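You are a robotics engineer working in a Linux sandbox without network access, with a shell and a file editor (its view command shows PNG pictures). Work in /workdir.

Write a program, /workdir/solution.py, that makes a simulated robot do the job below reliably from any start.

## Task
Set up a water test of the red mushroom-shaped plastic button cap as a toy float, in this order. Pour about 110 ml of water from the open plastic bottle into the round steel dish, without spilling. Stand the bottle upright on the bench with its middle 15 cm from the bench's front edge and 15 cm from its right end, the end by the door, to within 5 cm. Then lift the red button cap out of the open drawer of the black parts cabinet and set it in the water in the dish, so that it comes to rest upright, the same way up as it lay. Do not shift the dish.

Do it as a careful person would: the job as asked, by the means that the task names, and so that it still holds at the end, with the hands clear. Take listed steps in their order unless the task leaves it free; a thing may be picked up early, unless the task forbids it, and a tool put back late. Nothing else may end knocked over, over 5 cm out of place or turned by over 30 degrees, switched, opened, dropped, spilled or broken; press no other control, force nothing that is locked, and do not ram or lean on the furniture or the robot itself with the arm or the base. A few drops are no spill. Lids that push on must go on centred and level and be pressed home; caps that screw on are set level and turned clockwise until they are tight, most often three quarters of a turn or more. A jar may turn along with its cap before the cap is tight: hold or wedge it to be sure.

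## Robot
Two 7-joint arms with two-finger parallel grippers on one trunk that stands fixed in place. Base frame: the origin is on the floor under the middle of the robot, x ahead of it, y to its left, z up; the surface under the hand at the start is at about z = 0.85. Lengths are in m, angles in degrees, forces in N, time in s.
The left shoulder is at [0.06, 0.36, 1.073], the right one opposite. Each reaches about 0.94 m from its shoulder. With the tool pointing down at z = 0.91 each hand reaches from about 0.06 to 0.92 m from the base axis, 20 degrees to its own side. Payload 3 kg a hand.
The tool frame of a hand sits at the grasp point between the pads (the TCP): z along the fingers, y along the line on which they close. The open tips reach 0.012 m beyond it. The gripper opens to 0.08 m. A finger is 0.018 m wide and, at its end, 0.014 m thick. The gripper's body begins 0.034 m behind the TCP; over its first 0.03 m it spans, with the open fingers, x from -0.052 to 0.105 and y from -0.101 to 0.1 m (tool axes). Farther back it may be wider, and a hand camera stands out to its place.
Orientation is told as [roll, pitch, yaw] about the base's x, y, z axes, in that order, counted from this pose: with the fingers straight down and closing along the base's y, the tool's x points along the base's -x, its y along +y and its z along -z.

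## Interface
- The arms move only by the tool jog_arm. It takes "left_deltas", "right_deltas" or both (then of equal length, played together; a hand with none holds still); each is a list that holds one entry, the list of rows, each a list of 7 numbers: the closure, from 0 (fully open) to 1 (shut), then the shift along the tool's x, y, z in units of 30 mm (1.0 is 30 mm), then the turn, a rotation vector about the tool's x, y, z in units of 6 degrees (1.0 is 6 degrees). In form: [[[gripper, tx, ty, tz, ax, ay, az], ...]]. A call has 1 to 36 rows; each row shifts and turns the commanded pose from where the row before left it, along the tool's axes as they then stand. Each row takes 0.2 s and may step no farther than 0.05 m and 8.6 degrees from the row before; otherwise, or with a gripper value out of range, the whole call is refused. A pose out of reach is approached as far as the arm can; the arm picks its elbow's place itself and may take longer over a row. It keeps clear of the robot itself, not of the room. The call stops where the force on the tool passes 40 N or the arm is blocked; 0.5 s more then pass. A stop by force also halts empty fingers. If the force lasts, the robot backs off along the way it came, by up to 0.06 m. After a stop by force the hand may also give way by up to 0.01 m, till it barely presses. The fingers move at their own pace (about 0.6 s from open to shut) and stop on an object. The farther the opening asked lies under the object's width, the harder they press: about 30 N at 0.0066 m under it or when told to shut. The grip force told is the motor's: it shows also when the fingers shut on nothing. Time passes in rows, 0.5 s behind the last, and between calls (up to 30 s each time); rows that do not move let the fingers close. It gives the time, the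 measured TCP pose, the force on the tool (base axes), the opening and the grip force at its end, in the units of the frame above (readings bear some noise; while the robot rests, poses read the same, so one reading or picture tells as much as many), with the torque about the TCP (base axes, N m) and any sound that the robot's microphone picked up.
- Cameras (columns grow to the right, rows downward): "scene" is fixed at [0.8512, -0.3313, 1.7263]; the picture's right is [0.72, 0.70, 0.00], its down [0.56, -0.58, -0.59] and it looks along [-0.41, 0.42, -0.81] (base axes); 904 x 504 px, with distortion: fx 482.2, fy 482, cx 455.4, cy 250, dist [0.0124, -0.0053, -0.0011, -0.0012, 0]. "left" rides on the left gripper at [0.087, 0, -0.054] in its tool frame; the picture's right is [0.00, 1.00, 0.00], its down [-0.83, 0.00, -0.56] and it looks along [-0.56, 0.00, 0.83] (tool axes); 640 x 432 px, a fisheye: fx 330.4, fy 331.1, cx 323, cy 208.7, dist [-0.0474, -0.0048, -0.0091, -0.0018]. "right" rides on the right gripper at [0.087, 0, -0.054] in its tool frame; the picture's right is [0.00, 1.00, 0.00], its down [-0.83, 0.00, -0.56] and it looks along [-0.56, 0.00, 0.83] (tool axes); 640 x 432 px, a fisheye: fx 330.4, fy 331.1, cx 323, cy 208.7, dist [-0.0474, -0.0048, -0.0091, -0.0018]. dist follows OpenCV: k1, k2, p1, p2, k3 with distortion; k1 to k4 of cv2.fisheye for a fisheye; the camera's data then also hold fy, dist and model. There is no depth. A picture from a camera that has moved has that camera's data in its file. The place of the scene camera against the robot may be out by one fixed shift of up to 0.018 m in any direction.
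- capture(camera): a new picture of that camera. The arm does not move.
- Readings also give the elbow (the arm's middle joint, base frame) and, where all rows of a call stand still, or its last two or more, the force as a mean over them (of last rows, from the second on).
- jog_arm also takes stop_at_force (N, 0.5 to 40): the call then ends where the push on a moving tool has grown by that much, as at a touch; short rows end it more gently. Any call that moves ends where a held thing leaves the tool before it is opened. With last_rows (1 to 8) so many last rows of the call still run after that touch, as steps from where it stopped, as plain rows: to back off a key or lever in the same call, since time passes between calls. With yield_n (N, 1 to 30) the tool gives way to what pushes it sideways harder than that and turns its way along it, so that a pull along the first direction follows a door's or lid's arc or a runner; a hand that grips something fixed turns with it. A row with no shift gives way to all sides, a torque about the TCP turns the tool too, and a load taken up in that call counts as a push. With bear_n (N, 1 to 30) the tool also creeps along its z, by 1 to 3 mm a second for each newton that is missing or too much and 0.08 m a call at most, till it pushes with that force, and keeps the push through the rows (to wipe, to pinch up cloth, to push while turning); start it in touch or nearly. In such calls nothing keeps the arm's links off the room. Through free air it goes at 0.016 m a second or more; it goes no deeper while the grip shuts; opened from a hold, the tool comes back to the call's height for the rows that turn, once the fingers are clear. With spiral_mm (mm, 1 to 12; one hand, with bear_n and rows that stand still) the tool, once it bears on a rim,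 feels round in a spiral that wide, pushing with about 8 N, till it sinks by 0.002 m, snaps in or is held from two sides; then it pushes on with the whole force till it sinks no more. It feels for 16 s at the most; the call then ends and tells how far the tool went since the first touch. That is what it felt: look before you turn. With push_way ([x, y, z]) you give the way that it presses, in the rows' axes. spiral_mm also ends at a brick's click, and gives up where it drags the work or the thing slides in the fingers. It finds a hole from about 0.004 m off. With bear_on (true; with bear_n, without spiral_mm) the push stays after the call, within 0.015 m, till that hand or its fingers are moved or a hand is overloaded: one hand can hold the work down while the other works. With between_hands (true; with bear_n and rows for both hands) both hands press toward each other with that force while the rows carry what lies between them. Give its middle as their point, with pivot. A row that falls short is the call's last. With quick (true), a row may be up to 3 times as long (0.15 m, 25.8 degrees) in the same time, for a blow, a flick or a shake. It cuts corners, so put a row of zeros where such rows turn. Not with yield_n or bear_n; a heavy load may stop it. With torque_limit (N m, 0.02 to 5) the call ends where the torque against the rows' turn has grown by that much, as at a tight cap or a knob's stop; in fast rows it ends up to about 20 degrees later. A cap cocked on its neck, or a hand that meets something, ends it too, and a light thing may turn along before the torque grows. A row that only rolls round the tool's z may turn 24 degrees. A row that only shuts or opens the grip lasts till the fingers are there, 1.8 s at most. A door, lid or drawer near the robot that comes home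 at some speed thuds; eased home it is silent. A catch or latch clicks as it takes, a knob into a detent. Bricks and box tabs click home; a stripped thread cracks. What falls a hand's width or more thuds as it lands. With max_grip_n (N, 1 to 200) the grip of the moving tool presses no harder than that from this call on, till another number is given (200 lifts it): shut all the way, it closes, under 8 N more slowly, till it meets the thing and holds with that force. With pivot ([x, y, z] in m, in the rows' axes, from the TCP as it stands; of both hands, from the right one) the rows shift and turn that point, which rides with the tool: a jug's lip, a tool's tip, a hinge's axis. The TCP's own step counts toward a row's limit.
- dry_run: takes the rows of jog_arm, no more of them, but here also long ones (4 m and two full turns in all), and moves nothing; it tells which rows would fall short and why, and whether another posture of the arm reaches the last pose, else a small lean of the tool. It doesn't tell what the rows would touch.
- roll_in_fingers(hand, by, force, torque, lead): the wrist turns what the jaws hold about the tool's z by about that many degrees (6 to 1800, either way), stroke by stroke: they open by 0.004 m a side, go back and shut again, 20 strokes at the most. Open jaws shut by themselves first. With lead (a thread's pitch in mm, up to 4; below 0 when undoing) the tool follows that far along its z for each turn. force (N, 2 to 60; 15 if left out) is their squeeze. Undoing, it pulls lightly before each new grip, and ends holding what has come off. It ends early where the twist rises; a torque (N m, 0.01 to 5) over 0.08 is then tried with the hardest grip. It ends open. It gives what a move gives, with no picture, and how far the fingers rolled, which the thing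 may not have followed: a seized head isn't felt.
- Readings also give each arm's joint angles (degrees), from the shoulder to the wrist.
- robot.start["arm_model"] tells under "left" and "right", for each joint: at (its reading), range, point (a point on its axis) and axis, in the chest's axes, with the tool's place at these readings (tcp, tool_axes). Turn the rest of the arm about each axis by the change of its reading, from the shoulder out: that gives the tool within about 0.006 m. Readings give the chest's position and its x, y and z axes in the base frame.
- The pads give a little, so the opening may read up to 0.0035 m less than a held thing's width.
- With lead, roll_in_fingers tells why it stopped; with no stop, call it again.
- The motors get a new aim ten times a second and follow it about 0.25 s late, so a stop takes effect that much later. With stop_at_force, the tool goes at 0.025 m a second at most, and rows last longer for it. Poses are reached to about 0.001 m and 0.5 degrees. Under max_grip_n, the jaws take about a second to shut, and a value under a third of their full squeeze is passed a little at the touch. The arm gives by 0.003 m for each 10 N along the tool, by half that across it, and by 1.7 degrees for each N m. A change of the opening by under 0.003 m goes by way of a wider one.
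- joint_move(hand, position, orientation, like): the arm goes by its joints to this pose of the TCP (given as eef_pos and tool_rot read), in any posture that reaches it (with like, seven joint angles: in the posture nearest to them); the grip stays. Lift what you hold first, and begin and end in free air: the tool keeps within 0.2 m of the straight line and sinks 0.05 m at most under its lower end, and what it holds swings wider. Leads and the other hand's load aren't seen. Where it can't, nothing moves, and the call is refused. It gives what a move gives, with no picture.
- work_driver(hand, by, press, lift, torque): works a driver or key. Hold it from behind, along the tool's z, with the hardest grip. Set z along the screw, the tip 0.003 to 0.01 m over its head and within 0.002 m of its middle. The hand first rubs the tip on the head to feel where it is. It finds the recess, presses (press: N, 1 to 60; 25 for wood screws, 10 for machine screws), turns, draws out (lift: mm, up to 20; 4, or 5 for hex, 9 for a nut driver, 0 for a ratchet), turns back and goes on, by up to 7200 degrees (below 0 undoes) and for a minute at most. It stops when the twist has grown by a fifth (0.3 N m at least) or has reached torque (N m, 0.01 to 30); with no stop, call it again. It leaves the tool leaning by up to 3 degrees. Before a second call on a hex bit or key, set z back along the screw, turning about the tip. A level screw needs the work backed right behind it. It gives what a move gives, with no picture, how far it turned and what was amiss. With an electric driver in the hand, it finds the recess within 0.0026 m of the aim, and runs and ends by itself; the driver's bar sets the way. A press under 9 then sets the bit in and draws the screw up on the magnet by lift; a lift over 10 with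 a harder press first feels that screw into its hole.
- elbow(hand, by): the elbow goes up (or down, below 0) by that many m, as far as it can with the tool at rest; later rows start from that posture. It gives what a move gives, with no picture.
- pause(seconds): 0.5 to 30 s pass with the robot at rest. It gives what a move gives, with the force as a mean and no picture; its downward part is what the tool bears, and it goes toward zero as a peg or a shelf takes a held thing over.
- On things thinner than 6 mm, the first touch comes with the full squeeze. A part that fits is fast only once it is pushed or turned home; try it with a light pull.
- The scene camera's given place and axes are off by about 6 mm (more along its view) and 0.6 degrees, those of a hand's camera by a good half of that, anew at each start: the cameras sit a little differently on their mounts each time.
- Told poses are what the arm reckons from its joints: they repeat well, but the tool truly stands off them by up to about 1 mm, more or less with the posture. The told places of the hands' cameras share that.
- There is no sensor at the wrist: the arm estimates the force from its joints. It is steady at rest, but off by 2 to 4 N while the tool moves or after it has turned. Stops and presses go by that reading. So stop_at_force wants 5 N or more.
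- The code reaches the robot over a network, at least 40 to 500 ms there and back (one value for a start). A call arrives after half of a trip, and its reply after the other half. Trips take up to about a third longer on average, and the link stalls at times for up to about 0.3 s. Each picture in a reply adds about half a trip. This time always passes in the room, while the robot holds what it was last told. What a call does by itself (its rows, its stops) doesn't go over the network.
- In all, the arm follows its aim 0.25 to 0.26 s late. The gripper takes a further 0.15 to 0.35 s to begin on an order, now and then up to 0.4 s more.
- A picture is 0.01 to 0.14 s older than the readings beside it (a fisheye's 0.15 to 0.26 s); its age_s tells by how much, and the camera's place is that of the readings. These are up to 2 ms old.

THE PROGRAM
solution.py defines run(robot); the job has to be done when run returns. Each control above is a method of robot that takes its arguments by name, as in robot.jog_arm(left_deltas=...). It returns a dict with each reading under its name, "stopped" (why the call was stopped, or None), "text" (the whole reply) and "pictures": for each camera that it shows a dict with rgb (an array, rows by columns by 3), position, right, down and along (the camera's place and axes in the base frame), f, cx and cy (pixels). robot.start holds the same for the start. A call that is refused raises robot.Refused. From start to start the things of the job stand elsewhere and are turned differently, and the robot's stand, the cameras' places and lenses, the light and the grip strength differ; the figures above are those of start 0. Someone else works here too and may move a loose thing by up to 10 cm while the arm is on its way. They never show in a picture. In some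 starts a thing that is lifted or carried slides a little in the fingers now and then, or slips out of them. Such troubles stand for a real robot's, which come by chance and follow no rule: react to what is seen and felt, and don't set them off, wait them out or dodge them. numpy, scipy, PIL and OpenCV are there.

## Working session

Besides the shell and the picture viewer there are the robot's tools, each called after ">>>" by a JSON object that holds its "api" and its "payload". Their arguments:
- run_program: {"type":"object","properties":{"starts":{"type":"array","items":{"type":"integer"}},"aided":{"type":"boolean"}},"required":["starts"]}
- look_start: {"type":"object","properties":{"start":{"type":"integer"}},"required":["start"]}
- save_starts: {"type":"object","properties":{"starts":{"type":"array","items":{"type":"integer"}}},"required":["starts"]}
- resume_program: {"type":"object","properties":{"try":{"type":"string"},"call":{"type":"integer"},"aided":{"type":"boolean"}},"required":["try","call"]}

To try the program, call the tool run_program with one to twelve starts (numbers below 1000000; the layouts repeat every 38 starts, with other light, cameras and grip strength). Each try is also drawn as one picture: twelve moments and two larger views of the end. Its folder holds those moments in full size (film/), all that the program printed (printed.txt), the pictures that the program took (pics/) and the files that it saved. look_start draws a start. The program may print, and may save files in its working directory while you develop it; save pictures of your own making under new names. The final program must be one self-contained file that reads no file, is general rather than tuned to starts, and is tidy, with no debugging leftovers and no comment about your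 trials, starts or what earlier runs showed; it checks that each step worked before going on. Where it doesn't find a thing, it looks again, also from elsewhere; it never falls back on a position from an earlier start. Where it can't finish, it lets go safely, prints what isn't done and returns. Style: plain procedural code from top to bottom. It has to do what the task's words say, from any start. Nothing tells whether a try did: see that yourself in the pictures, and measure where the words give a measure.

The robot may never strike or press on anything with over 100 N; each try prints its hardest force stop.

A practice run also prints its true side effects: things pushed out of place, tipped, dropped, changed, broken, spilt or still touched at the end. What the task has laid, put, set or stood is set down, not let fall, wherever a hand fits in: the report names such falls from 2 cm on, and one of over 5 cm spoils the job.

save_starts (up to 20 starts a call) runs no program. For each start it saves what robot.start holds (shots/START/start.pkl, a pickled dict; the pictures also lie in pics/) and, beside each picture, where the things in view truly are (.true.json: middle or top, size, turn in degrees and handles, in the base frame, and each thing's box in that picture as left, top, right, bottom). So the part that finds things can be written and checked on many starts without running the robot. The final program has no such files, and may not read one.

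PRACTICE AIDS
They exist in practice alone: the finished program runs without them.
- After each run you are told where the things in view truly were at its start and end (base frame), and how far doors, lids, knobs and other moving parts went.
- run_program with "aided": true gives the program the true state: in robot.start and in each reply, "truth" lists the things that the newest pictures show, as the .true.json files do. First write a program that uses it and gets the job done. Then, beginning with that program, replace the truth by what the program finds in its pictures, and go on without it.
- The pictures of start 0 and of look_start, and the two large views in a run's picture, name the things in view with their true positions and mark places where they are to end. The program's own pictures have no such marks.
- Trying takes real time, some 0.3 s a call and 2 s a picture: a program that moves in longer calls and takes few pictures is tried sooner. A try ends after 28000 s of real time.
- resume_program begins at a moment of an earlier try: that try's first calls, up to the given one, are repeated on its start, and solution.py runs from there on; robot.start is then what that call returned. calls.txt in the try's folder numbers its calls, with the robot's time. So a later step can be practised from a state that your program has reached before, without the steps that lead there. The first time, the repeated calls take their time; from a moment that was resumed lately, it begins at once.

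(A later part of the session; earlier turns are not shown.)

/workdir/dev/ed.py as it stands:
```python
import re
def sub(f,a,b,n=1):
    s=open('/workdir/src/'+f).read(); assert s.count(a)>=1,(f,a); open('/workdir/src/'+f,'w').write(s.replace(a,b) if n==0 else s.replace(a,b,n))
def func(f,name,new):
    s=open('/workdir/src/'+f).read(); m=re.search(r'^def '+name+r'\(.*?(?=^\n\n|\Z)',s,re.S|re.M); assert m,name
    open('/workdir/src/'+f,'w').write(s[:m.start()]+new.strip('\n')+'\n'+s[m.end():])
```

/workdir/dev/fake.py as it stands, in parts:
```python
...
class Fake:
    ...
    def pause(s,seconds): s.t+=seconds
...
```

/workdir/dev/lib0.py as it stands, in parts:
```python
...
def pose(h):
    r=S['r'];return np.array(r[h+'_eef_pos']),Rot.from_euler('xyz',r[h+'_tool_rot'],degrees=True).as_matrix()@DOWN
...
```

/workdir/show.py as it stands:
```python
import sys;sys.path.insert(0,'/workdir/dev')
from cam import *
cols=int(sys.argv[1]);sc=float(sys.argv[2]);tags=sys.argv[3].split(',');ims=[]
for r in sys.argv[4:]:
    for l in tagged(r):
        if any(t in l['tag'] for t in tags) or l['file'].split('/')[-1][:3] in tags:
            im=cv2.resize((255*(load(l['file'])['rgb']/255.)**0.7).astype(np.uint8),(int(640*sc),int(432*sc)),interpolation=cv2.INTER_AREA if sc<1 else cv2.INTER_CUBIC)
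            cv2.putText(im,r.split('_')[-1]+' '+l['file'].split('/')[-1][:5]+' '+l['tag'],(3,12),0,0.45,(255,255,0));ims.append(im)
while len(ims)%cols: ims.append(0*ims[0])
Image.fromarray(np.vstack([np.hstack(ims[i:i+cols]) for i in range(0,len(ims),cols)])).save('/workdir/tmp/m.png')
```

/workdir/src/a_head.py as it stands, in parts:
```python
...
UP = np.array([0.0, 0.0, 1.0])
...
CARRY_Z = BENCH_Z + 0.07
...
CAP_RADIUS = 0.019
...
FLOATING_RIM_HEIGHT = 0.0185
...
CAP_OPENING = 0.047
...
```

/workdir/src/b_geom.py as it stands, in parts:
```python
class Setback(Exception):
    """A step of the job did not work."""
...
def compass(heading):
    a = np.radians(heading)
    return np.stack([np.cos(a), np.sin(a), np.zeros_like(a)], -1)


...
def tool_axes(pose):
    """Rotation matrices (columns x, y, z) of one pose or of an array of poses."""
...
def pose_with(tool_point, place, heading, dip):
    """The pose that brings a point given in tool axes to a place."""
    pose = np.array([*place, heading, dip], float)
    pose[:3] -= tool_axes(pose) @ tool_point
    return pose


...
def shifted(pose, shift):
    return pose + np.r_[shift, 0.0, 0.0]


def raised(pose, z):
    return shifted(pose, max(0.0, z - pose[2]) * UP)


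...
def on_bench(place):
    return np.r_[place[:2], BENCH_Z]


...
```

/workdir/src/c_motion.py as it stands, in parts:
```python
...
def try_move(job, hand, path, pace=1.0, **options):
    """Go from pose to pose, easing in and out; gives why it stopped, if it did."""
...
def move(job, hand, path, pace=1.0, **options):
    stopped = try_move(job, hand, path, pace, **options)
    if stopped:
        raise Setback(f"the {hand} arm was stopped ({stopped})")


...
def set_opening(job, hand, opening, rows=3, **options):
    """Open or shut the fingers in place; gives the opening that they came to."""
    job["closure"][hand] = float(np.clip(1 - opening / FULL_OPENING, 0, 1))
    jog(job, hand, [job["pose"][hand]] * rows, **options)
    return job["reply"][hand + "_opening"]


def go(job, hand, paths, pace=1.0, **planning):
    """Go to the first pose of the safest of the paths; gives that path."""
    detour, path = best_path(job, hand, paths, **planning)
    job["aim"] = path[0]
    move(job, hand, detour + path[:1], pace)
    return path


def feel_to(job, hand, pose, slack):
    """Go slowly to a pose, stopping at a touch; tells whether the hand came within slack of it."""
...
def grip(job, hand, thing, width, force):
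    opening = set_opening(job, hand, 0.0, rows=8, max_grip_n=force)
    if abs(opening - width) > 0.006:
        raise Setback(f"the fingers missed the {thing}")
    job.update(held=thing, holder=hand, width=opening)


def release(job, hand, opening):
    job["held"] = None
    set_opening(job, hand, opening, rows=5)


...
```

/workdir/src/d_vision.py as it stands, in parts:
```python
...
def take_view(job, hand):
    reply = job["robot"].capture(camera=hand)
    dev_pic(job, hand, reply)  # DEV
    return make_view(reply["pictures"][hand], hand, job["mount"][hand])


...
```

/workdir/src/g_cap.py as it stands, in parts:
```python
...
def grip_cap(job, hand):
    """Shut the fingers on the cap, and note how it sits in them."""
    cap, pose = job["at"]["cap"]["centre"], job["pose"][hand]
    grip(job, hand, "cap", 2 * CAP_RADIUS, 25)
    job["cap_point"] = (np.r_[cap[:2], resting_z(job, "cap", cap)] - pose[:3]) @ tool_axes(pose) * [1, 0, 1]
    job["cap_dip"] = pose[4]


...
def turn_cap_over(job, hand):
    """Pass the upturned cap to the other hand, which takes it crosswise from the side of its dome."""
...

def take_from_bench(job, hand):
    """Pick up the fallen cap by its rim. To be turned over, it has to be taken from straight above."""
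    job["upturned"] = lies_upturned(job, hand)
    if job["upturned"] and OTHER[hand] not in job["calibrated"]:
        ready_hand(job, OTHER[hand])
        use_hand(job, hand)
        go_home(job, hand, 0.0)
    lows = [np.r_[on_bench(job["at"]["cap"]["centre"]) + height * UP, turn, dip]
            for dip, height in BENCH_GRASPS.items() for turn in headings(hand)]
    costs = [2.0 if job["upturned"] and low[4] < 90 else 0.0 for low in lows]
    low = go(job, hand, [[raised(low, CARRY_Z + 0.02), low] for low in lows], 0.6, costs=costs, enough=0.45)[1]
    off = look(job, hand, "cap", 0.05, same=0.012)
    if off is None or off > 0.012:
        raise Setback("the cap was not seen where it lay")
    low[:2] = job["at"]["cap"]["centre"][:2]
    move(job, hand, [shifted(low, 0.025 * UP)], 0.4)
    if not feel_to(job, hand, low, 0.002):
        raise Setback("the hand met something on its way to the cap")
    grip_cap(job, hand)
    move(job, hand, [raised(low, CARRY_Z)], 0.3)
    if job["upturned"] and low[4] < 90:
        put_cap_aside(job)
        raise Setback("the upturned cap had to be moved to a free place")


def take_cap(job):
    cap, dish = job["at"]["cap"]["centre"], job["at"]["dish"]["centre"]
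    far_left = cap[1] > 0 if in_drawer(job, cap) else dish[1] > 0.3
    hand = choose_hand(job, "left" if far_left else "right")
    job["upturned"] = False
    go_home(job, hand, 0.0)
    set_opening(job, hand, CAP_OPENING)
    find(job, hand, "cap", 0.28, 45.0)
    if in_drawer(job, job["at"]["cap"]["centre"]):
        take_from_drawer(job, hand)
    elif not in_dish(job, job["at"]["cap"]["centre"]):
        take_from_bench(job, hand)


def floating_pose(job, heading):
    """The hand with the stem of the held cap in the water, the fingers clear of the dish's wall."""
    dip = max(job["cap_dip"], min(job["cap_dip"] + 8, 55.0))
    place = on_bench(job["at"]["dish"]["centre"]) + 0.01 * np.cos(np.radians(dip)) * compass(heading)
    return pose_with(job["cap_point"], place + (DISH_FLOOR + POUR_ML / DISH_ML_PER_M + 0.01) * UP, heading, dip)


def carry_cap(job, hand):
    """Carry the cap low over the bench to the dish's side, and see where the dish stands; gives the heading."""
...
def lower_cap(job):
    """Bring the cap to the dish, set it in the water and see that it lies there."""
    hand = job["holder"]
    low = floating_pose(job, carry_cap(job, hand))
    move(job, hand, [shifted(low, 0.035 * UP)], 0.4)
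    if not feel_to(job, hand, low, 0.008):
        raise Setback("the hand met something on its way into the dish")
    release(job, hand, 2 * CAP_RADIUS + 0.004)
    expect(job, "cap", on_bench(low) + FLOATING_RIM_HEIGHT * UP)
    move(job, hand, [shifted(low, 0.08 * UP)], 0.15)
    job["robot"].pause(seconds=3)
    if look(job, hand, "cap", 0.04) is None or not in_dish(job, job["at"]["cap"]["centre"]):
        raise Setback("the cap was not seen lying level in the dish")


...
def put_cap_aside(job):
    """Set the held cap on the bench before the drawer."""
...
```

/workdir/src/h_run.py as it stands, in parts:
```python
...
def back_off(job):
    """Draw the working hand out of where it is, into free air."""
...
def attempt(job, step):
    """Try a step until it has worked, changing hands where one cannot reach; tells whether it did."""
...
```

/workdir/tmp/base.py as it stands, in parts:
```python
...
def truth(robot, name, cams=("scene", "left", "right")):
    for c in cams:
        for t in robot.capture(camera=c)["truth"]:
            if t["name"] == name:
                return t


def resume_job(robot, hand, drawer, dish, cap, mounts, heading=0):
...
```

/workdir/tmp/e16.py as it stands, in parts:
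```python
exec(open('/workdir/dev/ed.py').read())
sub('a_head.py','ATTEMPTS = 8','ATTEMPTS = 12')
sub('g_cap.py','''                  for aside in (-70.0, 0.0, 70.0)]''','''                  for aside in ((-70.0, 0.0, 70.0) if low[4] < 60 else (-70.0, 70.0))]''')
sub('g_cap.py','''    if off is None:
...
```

```bash
cd /workdir && ./lg runs/028_start67 | tail -24 | sed -e 's/ err \[[^]]*\]//' -e 's/ q \[[^]]*\]//' | cut -c1-170; sleep 420; cat tmp/fake1.txt | cut -c1-220;  grep -v "(0.31, 'turn_cap_over') \[\] 0" tmp/fake2.txt | cut -c1-220
```

```text
 jog r 533.3 1 [0.601 0.06 1.14 -269.9 0. ] F [-4.3,-1.1,-3.5] o 0.08 0.0 
 jog r 537.0 1 [0.601 -0.019 1.14 -269.9 0. ] F [-2.5,-0.9,-1.7] o 0.08 0.0 
 jog r 540.8 1 [0.6 -0.02 1.14 -269.9 0. ] F [-6.7,-5.1,-0.8] o 0.08 0.1 
 jog r 546.0 23 [0.58 -0.2 1.18 -219.9 89.8 ] F [-4.2,-3.3,0.3] o 0.08 0.1 
 jog r 547.8 1 [0.58 -0.2 1.18 -179.7 90.2 ] F [-2.9,-3.2,0.2] o 0.08 0.1 
 jog r 552.7 21 [0.297 -0.698 1.2 -210.1 89.9 ] F [-4.1,-3.4,-1.3] o 0.08 0.1 
PIC8 l turn_cap_over<float_cap {b: [5,4,0],d: [1,1,0],c: [174,-202,-282,90]}
 jog l 558.2 23 [0.58 0.2 1.18 220.1 89.9 ] F [1.0,0.1,-2.0] o 0.0367 23.2 
 jog l 561.5 1 [0.58 0.2 1.18 120.3 89.9 ] F [3.1,0.3,-0.1] o 0.0367 22.2 
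 plan left 0.82 0 [0.464 0.019 1.1 120. 90. ]
 jog l 567.2 22 [0.542 0.033 0.92 119.899 90.2 ] F [2.7,0.9,0.4] o 0.0367 22.8 
PIC9 l look<carry_cap {b: [5,4,0],d: [1,1,0],c: [231,-170,-58]}
 spot dish 0.83 ((0.87),([0.4631,0.0182,0.883 ]))
 spot dish 0.86 ((0.86),([0.4631,0.0182,0.883 ]))
 look dish [0.4638 0.0195 0.8847] off 0.0002 mount [-1.5 2.4 0.3 -0.1 -0.6 -0.1]
 jog l 570.3 8 [0.464 0.02 0.918 119.9 89.9 ] F [2.9,2.7,2.0] o 0.0367 23.0 
 jog l 572.5 5 [0.464 0.02 0.884 119.9 90.2 ] F [0.3,-3.2,-1.9] o 0.0367 22.9 
 jog l 575.2 5 [0.464 0.02 0.884 119.9 90.2 ] F [0.6,-2.2,-1.2] o 0.0424 0.1 
 jog l 579.7 19 [0.464 0.02 0.963 119.9 89.9 ] F [-0.2,-1.9,-2.5] o 0.0424 0.1 
PIC10 l look<lower_cap {b: [5,4,0],d: [1,1,0],c: [-1,1,-2]}
 spot cap 1.0 ((0.93),([0.4714,0.0101,0.8552]))
 spot cap 1.0 ((0.93),([0.4711,0.0106,0.8562]))
 look cap [0.4672 0.0167 0.8685] off 0.0039 mount [-1.6 2.4 0.3 -0.1 -0.6 -0.1]
 jog l 585.7 6 [0.463 0.02 1.1 119.901 89.7 ] F [0.0,-2.0,-0.4] o 0.0424 0.1 
(30, 'none', 0) 193 (0.013, 'take_from_drawer') (19.0, 2, 'take_from_drawer') (0.22, 'take_from_drawer') [] 0
76 runs, mean time 207.98684210526315
(1, 'flip', 0) 355 (0.002, 'screw') (17.0, 4, 'put_bottle') (0.31, 'turn_cap_over') ['Setback: the right arm has no safe way to go.'] 1
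(4, 'flip', 0) 361 (0.002, 'screw') (15.0, 4, 'lower_cap') (0.31, 'turn_cap_over') ['Setback: the right arm has no safe way to go.'] 1
(9, 'flip', 0) 378 (0.002, 'screw') (15.0, 4, 'put_bottle') (0.31, 'turn_cap_over') ['Setback: the upturned cap had to be moved to a free place.'] 1
(11, 'flip', 0) 373 (0.002, 'screw') (15.0, 4, 'lies_upturned') (0.31, 'turn_cap_over') ['Setback: the upturned cap had to be moved to a free place.'] 1
(16, 'flip', 0) 344 (0.002, 'screw') (17.0, 4, 'put_bottle') (0.31, 'turn_cap_over') ['Setback: the right arm has no safe way to go.'] 1
(17, 'flip', 0) 364 (0.002, 'screw') (23.0, 7, 'find') (0.31, 'turn_cap_over') ['Setback: the left arm has no safe way to go.'] 1
(19, 'flip', 0) 370 (0.002, 'screw') (21.0, 7, 'find') (0.31, 'turn_cap_over') ['Setback: the left arm has no safe way to go.'] 1
(21, 'flip', 0) 348 (0.002, 'screw') (17.0, 4, 'put_bottle') (0.31, 'turn_cap_over') ['Setback: the right arm has no safe way to go.'] 1
(27, 'flip', 0) 357 (0.002, 'screw') (18.0, 4, 'find') (0.31, 'turn_cap_over') ['Setback: the upturned cap had to be moved to a free place.'] 1
(34, 'flip', 0) 359 (0.002, 'screw') (22.0, 7, 'find') (0.31, 'turn_cap_over') ['Setback: the left arm has no safe way to go.'] 1
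(35, 'flip', 0) 362 (0.002, 'screw') (24.0, 7, 'find') (0.31, 'turn_cap_over') ['Setback: the left arm has no safe way to go.'] 1
38 runs, mean time 326.1842105263158
```

```bash
cd /workdir && cp -r src src_v028 && cat > tmp/e17.py <<'E'
exec(open('/workdir/dev/ed.py').read())
sub('g_cap.py','''def take_cap(job):''','''def take_from_dish(job, hand):
    """Lift out a cap that has fallen into the water, with the fingers drawn in from the dish's wall."""
    dish = on_bench(job["at"]["dish"]["centre"])
    outward = on_bench(job["at"]["cap"]["centre"]) - dish
    place = dish + 0.5 * outward + (FLOATING_RIM_HEIGHT + 0.005) * UP
    lows = [np.r_[place, np.degrees(np.arctan2(outward[1], outward[0])) + turn, 90.0] for turn in range(-360, 361, 180)]
    above, low = go(job, hand, [[raised(low, CARRY_Z), low] for low in lows], 0.6, ignore={"dish": [-1]})
    set_opening(job, hand, 2 * CAP_RADIUS + 0.004)
    take_view(job, hand)  # DEV
    if not feel_to(job, hand, low, 0.002):
        raise Setback("the hand met something on its way to the cap")
    take_view(job, hand)  # DEV
    grip_cap(job, hand)
    move(job, hand, [above], 0.15)
    take_view(job, hand)  # DEV
    put_cap_aside(job)
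    raise Setback("the cap had fallen into the dish and has to be set in anew")


def take_cap(job):''')
sub('g_cap.py','''        take_from_bench(job, hand)

''','''        take_from_bench(job, hand)
    elif not job["set_afloat"]:
        take_from_dish(job, hand)

''')
sub('g_cap.py','''    job["cap_dip"] = pose[4]
''','''    job.update(cap_dip=pose[4], set_afloat=False)
''')
sub('g_cap.py','''    release(job, hand, 2 * CAP_RADIUS + 0.004)
''','''    release(job, hand, 2 * CAP_RADIUS + 0.004)
    job["set_afloat"] = True
''')
E
python3 tmp/e17.py; tail -12 runs/027_start93/calls.txt | cut -c1-150; ./lg runs/027_start93 | tail -14 | cut -c1-150
cat tmp/base.py > tmp/x6.py; cat >> tmp/x6.py <<'E'


def run(robot):
    hand = "right"
    job = resume_job(robot, hand, (.877, -.029), (.355, .266), (.355, .266), {"right"}, 20)
    job["mount"]["right"] = MOUNT
    job.update(held="cap", width=.0367, cap_point=np.array([0, 0, .002]), set_afloat=False, upturned=False)
    job["closure"][hand] = 1.0
    for k in range(2):
        low = floating_pose(job, job["pose"][hand][3])
        move(job, hand, [shifted(low, .05 * UP), shifted(low, .05 * UP + .022 * compass(70. + 130 * k))], .4)
        release(job, hand, CAP_OPENING)
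        robot.pause(seconds=3)
        print(truth(robot, "mushroom button cap", ["right"]))
        if k == 0:
            for i in range(4):
                try:
                    back_off(job); take_cap(job)
                    if job["upturned"]: turn_cap_over(job, job["holder"])
                    hand = job["holder"]; carry_cap(job, hand); break
                except Setback as e:
                    print("harness", e)
    print(attempt(job, float_cap))
    print(truth(robot, "mushroom button cap", [job["hand"]]))
E
```

```text
80 197.3 s capture
81 199.3 s jog_arm
82 202.9 s jog_arm
83 210.3 s jog_arm
84 210.4 s capture
85 213.4 s jog_arm
86 215.5 s jog_arm
87 217.8 s jog_arm
88 222.2 s jog_arm
89 225.8 s pause
90 225.8 s capture
91 227.9 s jog_arm
 jog r 210.3 31 [0.362 0.189 0.921 19.629 55.099] err [0.7 1.4 1.2 -0.4 0.1] q [80 20 -19 123 -56 20 -86] F [3.2,-1.9,-0.8] o 0.0365 18.8 
PIC24 r look<carry_cap {b: [0,-1,0],d: [0,-1,0],c: [516,-219,-13,3]}
 spot dish 0.64 ((0.77),([0.3553,0.263 ,0.8864]))
 spot dish 0.61 ((0.78),([0.3554,0.263 ,0.8864]))
 look dish [0.3551 0.2646 0.8848] off 0.0013 mount [-1.5 -1.8 -1.6 -0.2 -0. -0. ]
 jog r 213.4 8 [0.36 0.267 0.918 20.042 54.9 ] err [-0.9 0.6 0.1 0. -0.1] q [78 30 -13 108 -47 26 -92] F [2.2,-0.4,1.3] o 0.0365 19.0 
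 jog r 215.5 5 [0.362 0.267 0.882 20.042 54.9 ] err [0.3 -0.2 -0.4 0. -0.1] q [80 34 -16 107 -48 23 -89] F [-0.2,-2.2,-1.9] o 0.0365 18.8 
 jog r 217.8 5 [0.362 0.267 0.883 20.042 54.9 ] err [0. 0. 0.2 0. 0. ] q [80 34 -16 107 -48 23 -89] F [-0.2,-1.8,-2.0] o 0.0419 0.1 
 jog r 222.2 19 [0.362 0.266 0.963 20.1 54.9 ] err [0.6 -0.6 -0.1 0.1 -0.1] q [77 25 -12 108 -44 30 -97] F [0.6,0.1,-2.8] o 0.0419 0.0 
PIC25 r look<lower_cap {b: [0,-2,0],d: [0,-1,0],c: [2,0,-2]}
 spot cap 0.9 ((1.0),([0.3529,0.2636,0.8453]))
 spot cap 0.93 ((1.0),([0.3532,0.2637,0.8466]))
 look cap [0.358 0.2655 0.8684] off 0.0034 mount [-1.5 -1.8 -1.6 -0.2 -0. -0. ]
 jog r 227.9 6 [0.363 0.266 1.101 20.114 55.3 ] err [0.9 0.2 0.9 0. 0.4] q [74 14 -7 103 -35 43 -110] F [1.7,-1.5,-1.9] o 0.0419 0.1 
```

```bash
cd /workdir && sed -i 's/= MOUNT$/= np.array([-.0015, -.0018, -.0016, -.0035, 0, 0])/' tmp/x6.py && ./mk tmp/x6.py
```

```text
1300 solution.py
```

>>> {"api": "resume_program", "payload": {"try": "027_start93", "call": 83, "aided": true}}

```text
start 93: the program ran to its end; ended at 616 s after 131 calls; force stops 0; side effects: button red was dropped, not set down; mushroom button cap was let fall 6 cm into its place; picture: runs/029_start93/film.png
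truly, at the start (base frame, m): distilled water bottle middle [0.436, -0.312, 0.929], turned 50.0 degrees; parts dish middle [0.355, 0.266, 0.867], turned 26.0 degrees; bench front strip top [0.41, 0.6, 0.85], turned -90.0 degrees; mushroom button cap middle [0.877, -0.029, 0.907], turned -90.0 degrees; lid middle [0.6, -0.23, 0.858], turned -90.0 degrees; sweep button middle [0.587, 0.508, 0.883], slid to -0.0 (shut 0.0, open 0.003); relay middle [0.96, -0.07, 1.11], turned -90.0 degrees; battery pack middle [0.641, 0.512, 0.896], turned -90.0 degrees; servo tester switch middle [0.587, 0.544, 0.882], turned to -12.0 degrees (shut -12.0, open 12.0); servo horn middle [0.649, 0.578, 0.921], turned to -0.0 degrees (shut -92.0, open 92.0); servo tester middle [0.615, 0.55, 0.884], turned -90.0 degrees; servo angle dial middle [0.591, 0.588, 0.889], turned to -0.0 degrees (shut -90.0, open 90.0); motors drawer middle [1.019, -0.059, 1.157], slid to 0.0 (shut 0.0, open 0.118); fifth-lowest-row far-right drawer middle [1.015, -0.059, 1.112], slid to 0.004 (shut 0.0, open 0.118); project box middle [0.877, -0.029, 0.886], turned -90.0 degrees
truly, at the end (base frame, m): distilled water bottle middle [0.425, -0.223, 0.929], turned -25.0 degrees; parts dish middle [0.355, 0.266, 0.867], turned 26.0 degrees; bench front strip top [0.41, 0.6, 0.85], turned -90.0 degrees; mushroom button cap middle [0.356, 0.284, 0.867], turned -112.0 degrees; sweep button middle [0.587, 0.508, 0.883], slid to -0.0 (shut 0.0, open 0.003); servo tester switch middle [0.587, 0.544, 0.882], turned to -12.0 degrees (shut -12.0, open 12.0); battery pack middle [0.641, 0.512, 0.896], turned -90.0 degrees; jumper wire middle [0.556, 0.628, 0.852], turned 50.0 degrees; servo angle dial middle [0.591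, 0.588, 0.889], turned to -0.0 degrees (shut -90.0, open 90.0); servo tester middle [0.615, 0.55, 0.884], turned -90.0 degrees; jumper wire middle [0.578, 0.752, 0.852], turned -55.0 degrees
truly, parts that move: sweep button slides from 0 (shut) to 3 (open) mm: -0 at the start, -0 to -0 on the way, -0 at the end; servo tester switch turns from -12 (shut) to 12 (open) degrees: -12 at the start, -12 to -12 on the way, -12 at the end; servo horn turns from -92 (shut) to 92 (open) degrees: -0 at the start, -0 to -0 on the way, -0 at the end; servo angle dial turns from -90 (shut) to 90 (open) degrees: -0 at the start, -0 to -0 on the way, -0 at the end; motors drawer slides from 0 (shut) to 118 (open) mm: 0 at the start, 0 to 0 on the way, 0 at the end; fifth-lowest-row far-right drawer slides from 0 (shut) to 118 (open) mm: 4 at the start, 4 to 4 on the way, 4 at the end; wire drawer slides from 0 (shut) to 118 (open) mm: 0 at the start, 0 to 0 on the way, 0 at the end; caps drawer slides from 0 (shut) to 118 (open) mm: 0 at the start, 0 to 0 on the way, 0 at the end
{'name': 'mushroom button cap', 'centre': [0.359, 0.272, 0.869], 'size': [0.038, 0.038, 0.019], 'yaw': -78.0, 'tilt': 180, 'foot_top_z': [0.859, 0.878]}
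harness the cap had fallen into the dish and has to be set in anew
harness the cap slipped out of the fingers
harness the left arm has no safe way to go
harness the cap slipped out of the fingers
{'name': 'mushroom button cap', 'centre': [0.583, 0.344, 0.859], 'size': [0.038, 0.038, 0.019], 'yaw': -157.0, 'tilt': 0, 'foot_top_z': [0.85, 0.869]}
True
{'name': 'mushroom button cap', 'centre': [0.356, 0.284, 0.867], 'size': [0.038, 0.038, 0.019], 'yaw': -112.0, 'tilt': 0, 'foot_top_z': [0.858, 0.877]}
```

```bash
cd /workdir && ./lg runs/029_start93 | sed -e 's/ err \[[^]]*\]//' -e 's/ q \[[^]]*\]//' | cut -c1-150 > tmp/l.txt; grep -n "SETBACK\|SLOPE\|left the tool\|PIC" tmp/l.txt; sed -n 14,34p tmp/l.txt; tail -22 tmp/l.txt; python3 show.py 3 0.66 take_from_dish runs/029_start93
```

```text
12:PIC1 r look<find {b: [5,3,0],d: [0,0,0],c: [-4,-6,-11,180]}
19:PIC2 r take_from_dish<take_cap {b: [5,3,0],d: [0,0,0],c: [1,0,-3,180]}
21:PIC3 r take_from_dish<take_cap {b: [5,3,0],d: [0,0,0],c: [1,0,-4,180]}
24:PIC4 r take_from_dish<take_cap {b: [5,3,0],d: [0,0,0],c: [1,1,-49,179]}
38:PIC5 r look<find {b: [5,3,0],d: [0,0,0],c: [-2,-3,-1,180]}
45:PIC6 r lies_upturned<take_from_bench {b: [5,3,0],d: [0,0,0],c: [-1,-2,-1,180]}
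46:SLOPE 0.2370442297767989
52:PIC7 l look<find {b: [5,3,0],d: [0,0,0],c: [-1,-2,-1,180]}
58:PIC8 l look<find {b: [5,3,0],d: [-5,-3,0],c: [-1,-2,-1,180]}
64:PIC9 l look<find {b: [5,3,0],d: [0,0,0],c: [-1,-2,-1,180]}
75:PIC10 r look<take_from_bench {b: [5,3,0],d: [0,0,0],c: [-1,-2,-1,180]}
84: jog r 371.9 23 [0.466 -0.109 1.128 -18.6 89.9 ] F [0.3,-0.8,-0.4] o 0.0168 0.1 @ 21 (right hand): the held thing left the tool
91:PIC11 r look<find {b: [5,3,0],d: [0,0,0],c: [-48,19,-1,180]}
97:PIC12 r lies_upturned<take_from_bench {b: [5,3,0],d: [0,0,0],c: [-2,-3,-1,180]}
98:SLOPE -0.03686305121136264
104:PIC13 r look<take_from_bench {b: [5,3,0],d: [0,0,0],c: [-2,-3,-1,180]}
121:PIC14 l turn_cap_over {b: [5,3,0],d: [0,0,0],c: [-5,-195,-281,91]}
129:PIC15 l turn_cap_over {b: [5,3,0],d: [0,0,0],c: [-6,-196,-281,91]}
135: jog l 505.7 21 [0.486 0.366 1.188 189.7 90. ] F [-0.8,-1.4,-0.7] o 0.0048 0.0 @ 10 (left hand): the held thing left the tool
146:PIC16 r look<find {b: [5,3,0],d: [0,0,0],c: [-97,23,-1]}
153:PIC17 r lies_upturned<take_from_bench {b: [5,3,0],d: [0,0,0],c: [2,-3,-1]}
154:SLOPE 0.8137023610858737
161:PIC18 r look<take_from_bench {b: [5,3,0],d: [0,0,0],c: [2,-3,-1]}
171:PIC19 r look<carry_cap {b: [5,3,0],d: [0,0,0],c: [158,112,-54,5]}
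179:PIC20 r look<lower_cap {b: [5,3,0],d: [0,-1,0],c: [1,-12,-1]}
 spot cap 1.0 ((0.98),([0.358 ,0.2718,0.864 ]))
 look cap [0.3602 0.2717 0.8685] off 0.0067 mount [-0. -0. -0.1 0. 0. -0. ]
 plan right 0.81 0 [0.358 0.269 0.874 -132.398 90. ]
 jog r 251.4 32 [0.358 0.269 0.92 -132.501 89.7 ] F [3.2,-5.0,1.7] o 0.0466 0.1 
 jog r 252.6 3 [0.358 0.269 0.92 -132.499 89.9 ] F [3.3,-3.7,1.3] o 0.0416 0.0 
PIC2 r take_from_dish<take_cap {b: [5,3,0],d: [0,0,0],c: [1,0,-3,180]}
 jog r 255.4 7 [0.358 0.269 0.873 -132.499 90.1 ] F [0.1,0.6,1.5] o 0.0416 0.0 
PIC3 r take_from_dish<take_cap {b: [5,3,0],d: [0,0,0],c: [1,0,-4,180]}
 jog r 257.7 8 [0.358 0.269 0.874 -132.501 90.3 ] F [-0.6,-0.1,1.5] o 0.0367 18.3 
 jog r 260.7 12 [0.357 0.269 0.92 -132.501 89.7 ] F [1.0,0.2,-0.1] o 0.0367 18.4 
PIC4 r take_from_dish<take_cap {b: [5,3,0],d: [0,0,0],c: [1,1,-49,179]}
 plan right 0.8 0 [0.695 0.068 0.875 -130. 90.1 ]
 jog r 266.6 23 [0.696 0.07 0.92 -130.101 90.2 ] F [0.2,0.9,-1.0] o 0.0365 18.5 
 jog r 271.0 19 [0.694 0.069 0.868 -129.6 90.1 ] F [0.3,-1.0,0.2] o 0.0365 18.1 
 jog r 272.6 5 [0.694 0.069 0.867 -129.6 90.1 ] F [-0.4,-1.2,2.3] o 0.0466 0.0 
 jog r 274.6 7 [0.695 0.068 0.92 -130.102 90.3 ] F [-0.2,-1.5,0.7] o 0.0466 0.1 
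 jog r 276.1 5 [0.695 0.068 0.92 -130.1 90.1 ] F [0.6,-0.5,1.3] o 0.0466 0.0 
 jog r 280.5 19 [0.653 0.041 1.1 -130.101 90.2 ] F [0.5,-0.2,-0.7] o 0.0466 0.1 
 jog r 281.7 3 [0.654 0.041 1.1 -130.1 90. ] F [0.6,0.9,2.0] o 0.0797 0.0 
 jog r 284.7 12 [0.58 -0.201 1.179 -130.099 90.3 ] F [1.0,1.6,1.9] o 0.0797 0.0 
 jog r 288.5 1 [0.58 -0.2 1.18 0. 90. ] F [0.4,2.2,-0.9] o 0.0797 0.1 
 spot cap 0.99 ((1.0),([0.5825,0.3413,0.8566]))
 spot cap 0.99 ((1.0),([0.5826,0.3414,0.8577]))
 look cap [0.5839 0.3422 0.8613] off 0.0015 mount [-1. -0.4 0.9 0.2 0.1 -0.2]
 jog r 588.1 5 [0.583 0.342 0.892 39.936 50.1 ] F [-2.3,8.4,-5.8] o 0.047 0.0 
 jog r 589.7 4 [0.585 0.342 0.867 39.872 50.1 ] F [0.7,-0.2,0.8] o 0.047 0.0 
 jog r 591.9 8 [0.585 0.342 0.867 39.872 50.1 ] F [1.7,-0.5,0.6] o 0.037 18.7 
 jog r 593.9 7 [0.584 0.342 0.92 39.92 50.199] F [0.7,-1.4,-2.1] o 0.037 18.3 
 plan right 0.84 0 [0.357 0.273 1.1 80. 55. ]
 jog r 598.8 17 [0.426 0.231 0.92 80.169 54.799] F [0.9,-0.8,-1.9] o 0.0368 18.0 
PIC19 r look<carry_cap {b: [5,3,0],d: [0,0,0],c: [158,112,-54,5]}
 spot dish 0.68 ((0.63),([0.3562,0.2644,0.8826]))
 spot dish 0.79 ((0.64),([0.3562,0.2644,0.8826]))
 look dish [0.3554 0.2655 0.8844] off 0.0022 mount [-1.5 -1.6 -0.4 -0.1 0. -0.1]
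 jog r 601.9 8 [0.357 0.272 0.922 80.057 55.1 ] F [1.8,-3.9,0.1] o 0.0368 18.1 
 jog r 604.0 5 [0.357 0.273 0.886 80.2 55.1 ] F [-0.9,-0.2,0.1] o 0.0368 17.5 
 jog r 606.0 5 [0.357 0.273 0.886 80.1 55.1 ] F [-0.8,0.1,0.2] o 0.0419 0.0 
 jog r 610.4 19 [0.356 0.272 0.967 80.1 55.1 ] F [0.1,1.2,0.9] o 0.0419 0.1 
PIC20 r look<lower_cap {b: [5,3,0],d: [0,-1,0],c: [1,-12,-1]}
 spot cap 0.99 ((1.0),([0.354 ,0.2792,0.8489]))
 spot cap 0.99 ((1.0),([0.354 ,0.2794,0.8502]))
 look cap [0.3547 0.2822 0.8684] off 0.0099 mount [-1.5 -1.6 -0.4 -0.1 0. -0.1]
 jog r 616.0 6 [0.356 0.272 1.1 80.1 55.1 ] F [0.7,1.4,-1.3] o 0.0419 0.0 Traceback (most recent call last):
  File "/workdir/show.py", line 5, in <module>
    for l in tagged(r):
             ~~~~~~^^^
  File "/workdir/dev/cam.py", line 46, in tagged
    assert len(fs)==len(L),(run,len(fs),len(L))
           ^^^^^^^^^^^^^^^
AssertionError: ('runs/029_start93', 23, 20)
```

View /workdir/tmp/m.png

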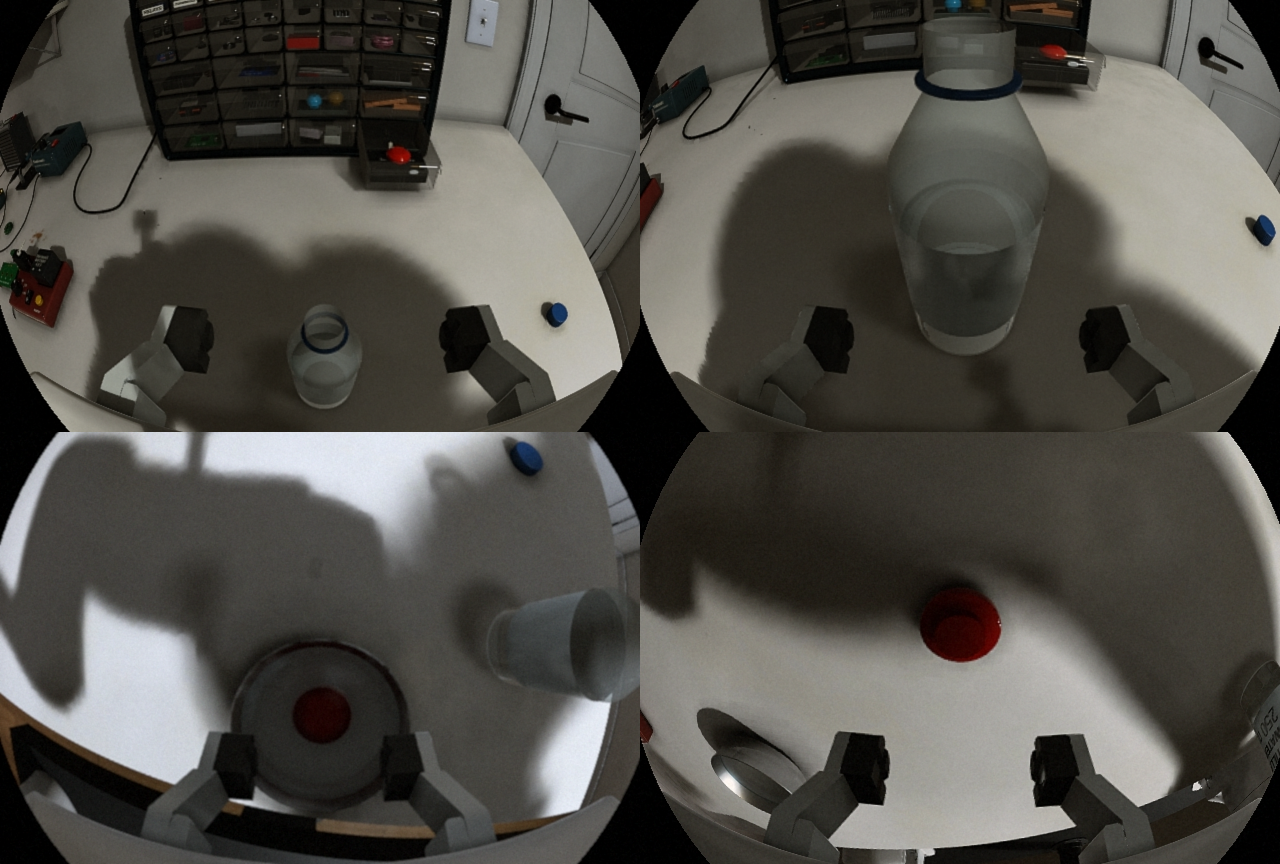

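```bash
cd /workdir && cat tmp/base.py > tmp/x7.py; cat >> tmp/x7.py <<'E'


def run(robot):
    global LID_HEIGHT
    hand = "right"
    job = resume_job(robot, hand, (.877, -.029), (.355, .266), (.355, .266), {"right"}, 20)
    job.update(held="cap", width=.0367, cap_point=np.array([0, 0, .002]), set_afloat=False, upturned=False)
    job["closure"][hand] = 1.0
    LID_HEIGHT = 0.0
    def T():
        t = truth(robot, "mushroom button cap", ["right", "scene"]); return t["centre"], t["tilt"], t["foot_top_z"]
    try:
        move(job, hand, [np.r_[.62, 0, .92, 0, 50], np.r_[.62, 0, .868, 0, 50]], .6)
        release(job, hand, CAP_OPENING)
    except Setback as e:
        print(e)
    for d1, d2, force in ((114, 34, 5), (114, 34, 5), (114, 34, 5), (105, 45, 5)):
        try:
            set_opening(job, hand, CAP_OPENING)
            move(job, hand, [raised(job["pose"][hand], .92)])
            c, tilt, _ = T(); print("==", d1, d2, force, c, tilt)
            low = np.r_[c[:2], .8665, 0, d1]
            move(job, hand, [raised(low, .92), raised(low, .89)], .6)
            feel_to(job, hand, low, .002)
            grip(job, hand, "cap", .038, force)
            move(job, hand, [raised(low, .885), np.r_[c[:2], .885, 0, d2]], .5)
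            print("turned", T())
            point = (np.r_[c[:2], .859 if tilt > 90 else .861] - low[:3]) @ tool_axes(low)
            for a, back, h in ((0, 0, .0185), (0, .006, .018), (0, .014, .016), (0, .022, .0145), (0, .035, .014)):
                if back == 0: h = min(h, .019 * np.sin(np.radians(d1 - d2)))
                st = try_move(job, hand, [pose_with(point, np.r_[c[0] - back, c[1], .85 + h], 0, d2)], .15)
                print(back, h, job["pose"][hand].round(4), job["reply"]["right_ft_force"], job["reply"]["right_opening"], st, T())
            release(job, hand, CAP_OPENING)
            print("released", T())
        except Setback as e:
            print(e)
E
./mk tmp/x7.py
```

```text
1312 solution.py
```

>>> {"api": "resume_program", "payload": {"try": "027_start93", "call": 83, "aided": true}}

```text
start 93: the program ran to its end; ended at 311 s after 64 calls; force stops 0; side effects: button red tipped; picture: runs/030_start93/film.png
truly, at the start (base frame, m): distilled water bottle middle [0.436, -0.312, 0.929], turned 50.0 degrees; parts dish middle [0.355, 0.266, 0.867], turned 26.0 degrees; bench front strip top [0.41, 0.6, 0.85], turned -90.0 degrees; mushroom button cap middle [0.877, -0.029, 0.907], turned -90.0 degrees; lid middle [0.6, -0.23, 0.858], turned -90.0 degrees; sweep button middle [0.587, 0.508, 0.883], slid to -0.0 (shut 0.0, open 0.003); relay middle [0.96, -0.07, 1.11], turned -90.0 degrees; battery pack middle [0.641, 0.512, 0.896], turned -90.0 degrees; servo tester switch middle [0.587, 0.544, 0.882], turned to -12.0 degrees (shut -12.0, open 12.0); servo horn middle [0.649, 0.578, 0.921], turned to -0.0 degrees (shut -92.0, open 92.0); servo tester middle [0.615, 0.55, 0.884], turned -90.0 degrees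; servo angle dial middle [0.591, 0.588, 0.889], turned to -0.0 degrees (shut -90.0, open 90.0); motors drawer middle [1.019, -0.059, 1.157], slid to 0.0 (shut 0.0, open 0.118); fifth-lowest-row far-right drawer middle [1.015, -0.059, 1.112], slid to 0.004 (shut 0.0, open 0.118); project box middle [0.877, -0.029, 0.886], turned -90.0 degrees
truly, at the end (base frame, m): distilled water bottle middle [0.425, -0.223, 0.929], turned -25.0 degrees; parts dish middle [0.355, 0.266, 0.867], turned 26.0 degrees; bench front strip top [0.41, 0.6, 0.85], turned -90.0 degrees; mushroom button cap middle [0.479, -0.004, 0.859], turned -98.0 degrees; lid middle [0.6, -0.23, 0.858], turned -90.0 degrees; project box middle [0.877, -0.027, 0.886], turned -90.0 degrees; bottom-row far-right drawer middle [0.903, -0.029, 0.889], slid to 0.1151 (shut 0.0, open 0.118); alcohol dispenser dish middle [0.6, 0.9, 0.95], slid to -0.0 (shut 0.0, open 0.007); servo angle dial middle [0.591, 0.588, 0.889], turned to -0.0 degrees (shut -90.0, open 90.0)
truly, parts that move: sweep button slides from 0 (shut) to 3 (open) mm: -0 at the start, -0 to -0 on the way, -0 at the end; servo tester switch turns from -12 (shut) to 12 (open) degrees: -12 at the start, -12 to -12 on the way, -12 at the end; servo horn turns from -92 (shut) to 92 (open) degrees: -0 at the start, -0 to -0 on the way, -0 at the end; servo angle dial turns from -90 (shut) to 90 (open) degrees: -0 at the start, -0 to -0 on the way, -0 at the end; motors drawer slides from 0 (shut) to 118 (open) mm: 0 at the start, 0 to 0 on the way, 0 at the end; fifth-lowest-row far-right drawer slides from 0 (shut) to 118 (open) mm: 4 at the start, 4 to 4 on the way, 4 at the end; alcohol dispenser dish slides from 0 (shut) to 7 (open) mm: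 -0 at the start, -0 to -0 on the way, -0 at the end; bottom-row far-right drawer slides from 0 (shut) to 118 (open) mm: 115.1 at the start, 115.1 to 115.1 on the way, 115.1 at the end
== 114 34 5 [0.624, -0.003, 0.859] 0
turned ([0.632, -0.003, 0.885], 80, [0.863, 0.907])
0 0.0185 [ 0.619  -0.0031  0.8697  0.2828 34.1   ] [-0.7, 2.0, 2.8] 0.0372 None ([0.626, -0.003, 0.869], 80, [0.847, 0.891])
0.006 0.018 [ 0.6127 -0.0029  0.8694 -0.1342 33.9998] [0.9, 2.9, 2.1] 0.0372 None ([0.62, -0.003, 0.869], 96, [0.847, 0.891])
0.014 0.016 [ 0.6043 -0.0031  0.8676 -0.1519 34.1996] [1.5, 2.1, 5.2] 0.0372 None ([0.613, -0.003, 0.868], 117, [0.844, 0.891])
0.022 0.0145 [ 0.5981 -0.0038  0.8673  0.1    34.4   ] [5.0, 1.5, 9.1] 0.0372 None ([0.607, -0.004, 0.868], 120, [0.844, 0.891])
0.035 0.014 [ 0.5858 -0.0036  0.8674  0.2    34.3   ] [8.5, 4.3, 16.2] 0.0371 None ([0.595, -0.003, 0.868], 124, [0.844, 0.891])
released ([0.58, -0.003, 0.859], 180, [0.85, 0.869])
== 114 34 5 [0.58, -0.003, 0.859] 180
turned ([0.586, -0.003, 0.883], 100, [0.86, 0.906])
0 0.0185 [ 0.5726 -0.0025  0.8707  0.0662 33.7998] [-1.3, -1.9, 3.7] 0.0371 None ([0.579, -0.002, 0.869], 100, [0.846, 0.892])
0.006 0.018 [ 0.5672 -0.0024  0.8696 -0.0504 33.6996] [0.2, 0.9, 4.9] 0.0371 None ([0.573, -0.002, 0.869], 82, [0.846, 0.892])
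0.014 0.016 [ 0.5587 -0.0035  0.8674 -0.1    34.5   ] [0.7, 0.5, 4.0] 0.0371 None ([0.564, -0.004, 0.867], 61, [0.844, 0.891])
0.022 0.0145 [ 0.5515 -0.0041  0.867  -0.3    34.6   ] [3.2, 0.2, 8.4] 0.0371 None ([0.557, -0.004, 0.867], 60, [0.844, 0.891])
0.035 0.014 [ 0.5389 -0.0031  0.8673  0.     34.5   ] [7.9, -1.4, 12.8] 0.0371 None ([0.544, -0.003, 0.868], 59, [0.844, 0.891])
released ([0.524, -0.003, 0.859], 0, [0.85, 0.869])
== 114 34 5 [0.524, -0.003, 0.859] 0
turned ([0.531, -0.003, 0.884], 80, [0.861, 0.907])
0 0.0185 [ 0.5185 -0.0028  0.8699 -0.2    33.7   ] [0.0, 2.0, 0.8] 0.0372 None ([0.525, -0.003, 0.869], 80, [0.846, 0.892])
0.006 0.018 [ 0.5122 -0.0029  0.8695  0.1803 33.998 ] [-1.7, 2.1, 0.3] 0.0372 None ([0.52, -0.003, 0.869], 95, [0.846, 0.891])
0.014 0.016 [ 0.5049 -0.0029  0.8673  0.0531 34.5996] [5.4, 2.7, 4.5] 0.0372 None ([0.513, -0.003, 0.868], 113, [0.845, 0.892])
0.022 0.0145 [ 0.4983 -0.0033  0.8673 -0.1    34.4   ] [4.9, 3.8, 8.5] 0.0372 None ([0.507, -0.003, 0.869], 117, [0.845, 0.892])
0.035 0.014 [ 0.4868 -0.0042  0.8671 -0.2    34.6   ] [10.7, -0.4, 17.9] 0.0372 None ([0.495, -0.004, 0.868], 117, [0.845, 0.892])
released ([0.479, -0.004, 0.859], 180, [0.85, 0.869])
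the right arm was stopped (the arm fell short)
```

```bash
cd /workdir && cat tmp/base.py > tmp/x7.py; cat >> tmp/x7.py <<'E'


def run(robot):
    hand = "right"
    job = resume_job(robot, hand, (.877, -.029), (.355, .266), (.355, .266), {"right"}, 20)
    job.update(held="cap", width=.0367, cap_point=np.array([0, 0, .002]), set_afloat=False, upturned=False)
    job["closure"][hand] = 1.0
    def T():
        t = truth(robot, "mushroom button cap", ["right", "scene"]); return t["centre"], t["tilt"]
    try:
        move(job, hand, [np.r_[.64, 0, .92, 0, 50], np.r_[.64, 0, .868, 0, 50]], .6)
        release(job, hand, CAP_OPENING)
    except Setback as e:
        print(e)
    todo = [(112, 36, 5, .0185, 0), (112, 36, 5, .0185, .002), (112, 36, 5, .0185, -.002), (112, 36, 10, .0185, 0), (108, 40, 5, .0185, 0), (105, 45, 5, .0185, 0), (112, 36, 5, .02, 0)]
    n = 0
    while todo and n < 16:
        n += 1
        try:
            set_opening(job, hand, CAP_OPENING)
            move(job, hand, [raised(job["pose"][hand], .92)])
            c, tilt = T()
            d1, d2, force, h, err = todo.pop(0) if tilt > 90 else (112, 36, 5, .0185, 0)
            low = np.r_[c[0] + err, c[1], .867, 0, d1]
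            move(job, hand, [raised(low, .92), raised(low, .89)], .6)
            feel_to(job, hand, low, .002)
            grip(job, hand, "cap", .038, force)
            flat = np.r_[.66, 0, .85 + h, 0, d2]
            move(job, hand, [raised(low, .885), raised(flat, .885)], .5)
            feel_to(job, hand, flat, .002)
            f1 = job["reply"]["right_ft_force"][2], job["pose"][hand][2]
            try_move(job, hand, [shifted(flat, [-.018, 0, 0])], .15)
            f2 = job["reply"]["right_ft_force"][2], job["pose"][hand][2]; t = T()
            release(job, hand, CAP_OPENING)
            print(tilt, (d1, d2, force, h, err), *f1, *f2, t, "->", T())
        except Setback as e:
            print(e)
E
./mk tmp/x7.py
```

```text
1313 solution.py
```

>>> {"api": "resume_program", "payload": {"try": "027_start93", "call": 83, "aided": true}}

```text
start 93: the program ran to its end; ended at 508 s after 155 calls; force stops 0; side effects: button red tipped; picture: runs/031_start93/film.png
truly, at the start (base frame, m): distilled water bottle middle [0.436, -0.312, 0.929], turned 50.0 degrees; parts dish middle [0.355, 0.266, 0.867], turned 26.0 degrees; bench front strip top [0.41, 0.6, 0.85], turned -90.0 degrees; mushroom button cap middle [0.877, -0.029, 0.907], turned -90.0 degrees; lid middle [0.6, -0.23, 0.858], turned -90.0 degrees; sweep button middle [0.587, 0.508, 0.883], slid to -0.0 (shut 0.0, open 0.003); relay middle [0.96, -0.07, 1.11], turned -90.0 degrees; battery pack middle [0.641, 0.512, 0.896], turned -90.0 degrees; servo tester switch middle [0.587, 0.544, 0.882], turned to -12.0 degrees (shut -12.0, open 12.0); servo horn middle [0.649, 0.578, 0.921], turned to -0.0 degrees (shut -92.0, open 92.0); servo tester middle [0.615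, 0.55, 0.884], turned -90.0 degrees; servo angle dial middle [0.591, 0.588, 0.889], turned to -0.0 degrees (shut -90.0, open 90.0); motors drawer middle [1.019, -0.059, 1.157], slid to 0.0 (shut 0.0, open 0.118); fifth-lowest-row far-right drawer middle [1.015, -0.059, 1.112], slid to 0.004 (shut 0.0, open 0.118); project box middle [0.877, -0.029, 0.886], turned -90.0 degrees
truly, at the end (base frame, m): distilled water bottle middle [0.425, -0.223, 0.929], turned -25.0 degrees; parts dish middle [0.355, 0.266, 0.867], turned 26.0 degrees; bench front strip top [0.41, 0.6, 0.85], turned -90.0 degrees; mushroom button cap middle [0.638, 0.003, 0.86], turned -89.0 degrees; lid middle [0.6, -0.23, 0.858], turned -90.0 degrees; project box middle [0.882, -0.027, 0.886], turned -90.0 degrees; bottom-row far-right drawer middle [0.91, -0.029, 0.889], slid to 0.1087 (shut 0.0, open 0.118); small motor middle [0.939, -0.043, 0.881], turned -10.0 degrees; link box middle [0.976, 0.071, 0.882], turned -95.0 degrees; angle bracket middle [0.975, 0.11, 0.893], turned -108.0 degrees; narrow perfboard middle [0.98, -0.015, 0.962], turned -90.0 degrees; control knob middle [0.967, 0.104, 0.956], turned -76.0 degrees; narrow printed plate middle [0.977, 0.09, 0.939], turned -90.0 degrees; second-lowest-row far-right drawer middle [1.018, -0.029, 0.95], slid to 0.0 (shut 0.0, open 0.118); bottom-row centre-right drawer middle [1.018, 0.09, 0.889], slid to 0.0 (shut 0.0, open 0.118); second-lowest-row centre-right drawer middle [1.018, 0.09, 0.95], slid to 0.0 (shut 0.0, open 0.118)
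truly, parts that move: sweep button slides from 0 (shut) to 3 (open) mm: -0 at the start, -0 to -0 on the way, -0 at the end; servo tester switch turns from -12 (shut) to 12 (open) degrees: -12 at the start, -12 to -12 on the way, -12 at the end; servo horn turns from -92 (shut) to 92 (open) degrees: -0 at the start, -0 to -0 on the way, -0 at the end; servo angle dial turns from -90 (shut) to 90 (open) degrees: -0 at the start, -0 to -0 on the way, -0 at the end; motors drawer slides from 0 (shut) to 118 (open) mm: 0 at the start, 0 to 0 on the way, 0 at the end; fifth-lowest-row far-right drawer slides from 0 (shut) to 118 (open) mm: 4 at the start, 4 to 4 on the way, 4 at the end; alcohol dispenser dish slides from 0 (shut) to 7 (open) mm: -0 at the start, -0 to -0 on the way, -0 at the end; bottom-row far-right drawer slides from 0 (shut) to 118 (open) mm: 115.1 at the start, 108.7 to 115.1 on the way, 108.7 at the end
the cap slipped out of the fingers
0 (112, 36, 5, 0.0185, 0) 4.1 0.87 1.7 0.8672 ([0.651, 0.001, 0.867], 123) -> ([0.646, -0.001, 0.859], 180)
180 (112, 36, 5, 0.0185, 0) -0.2 0.8697 -0.8 0.8692 ([0.649, 0.0, 0.869], 93) -> ([0.649, 0.0, 0.869], 93)
93 (112, 36, 5, 0.0185, 0.002) 1.2 0.868 0.2 0.8687 ([0.64, -0.001, 0.867], 18) -> ([0.635, -0.001, 0.859], 0)
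0 (112, 36, 5, 0.0185, 0) 4.0 0.8695 -0.1 0.8674 ([0.651, 0.001, 0.868], 118) -> ([0.641, 0.003, 0.859], 180)
the cap slipped out of the fingers
180 (112, 36, 10, 0.0185, 0) 3.8 0.8703 -0.7 0.8662 ([0.648, 0.0, 0.866], 54) -> ([0.635, 0.001, 0.859], 0)
0 (112, 36, 5, 0.0185, 0) -0.5 0.8712 -1.0 0.8679 ([0.662, -0.001, 0.87], 78) -> ([0.695, -0.001, 0.859], 0)
0 (112, 36, 5, 0.0185, 0) 0.4 0.8714 1.3 0.8716 ([0.667, 0.0, 0.87], 76) -> ([0.703, -0.005, 0.859], 0)
the right arm was stopped (the arm fell short)
the right arm was stopped (the arm fell short)
the right arm was stopped (the arm fell short)
the right arm was stopped (the arm fell short)
the right arm was stopped (the arm fell short)
0 (112, 36, 5, 0.0185, 0) 5.3 0.8703 3.1 0.8669 ([0.651, 0.001, 0.867], 125) -> ([0.643, 0.001, 0.859], 180)
180 (108, 40, 5, 0.0185, 0) 7.0 0.8692 2.5 0.8657 ([0.649, -0.001, 0.868], 69) -> ([0.625, -0.001, 0.859], 0)
0 (112, 36, 5, 0.0185, 0) 2.2 0.8695 -0.2 0.8671 ([0.65, 0.0, 0.867], 121) -> ([0.638, 0.003, 0.86], 174)
```

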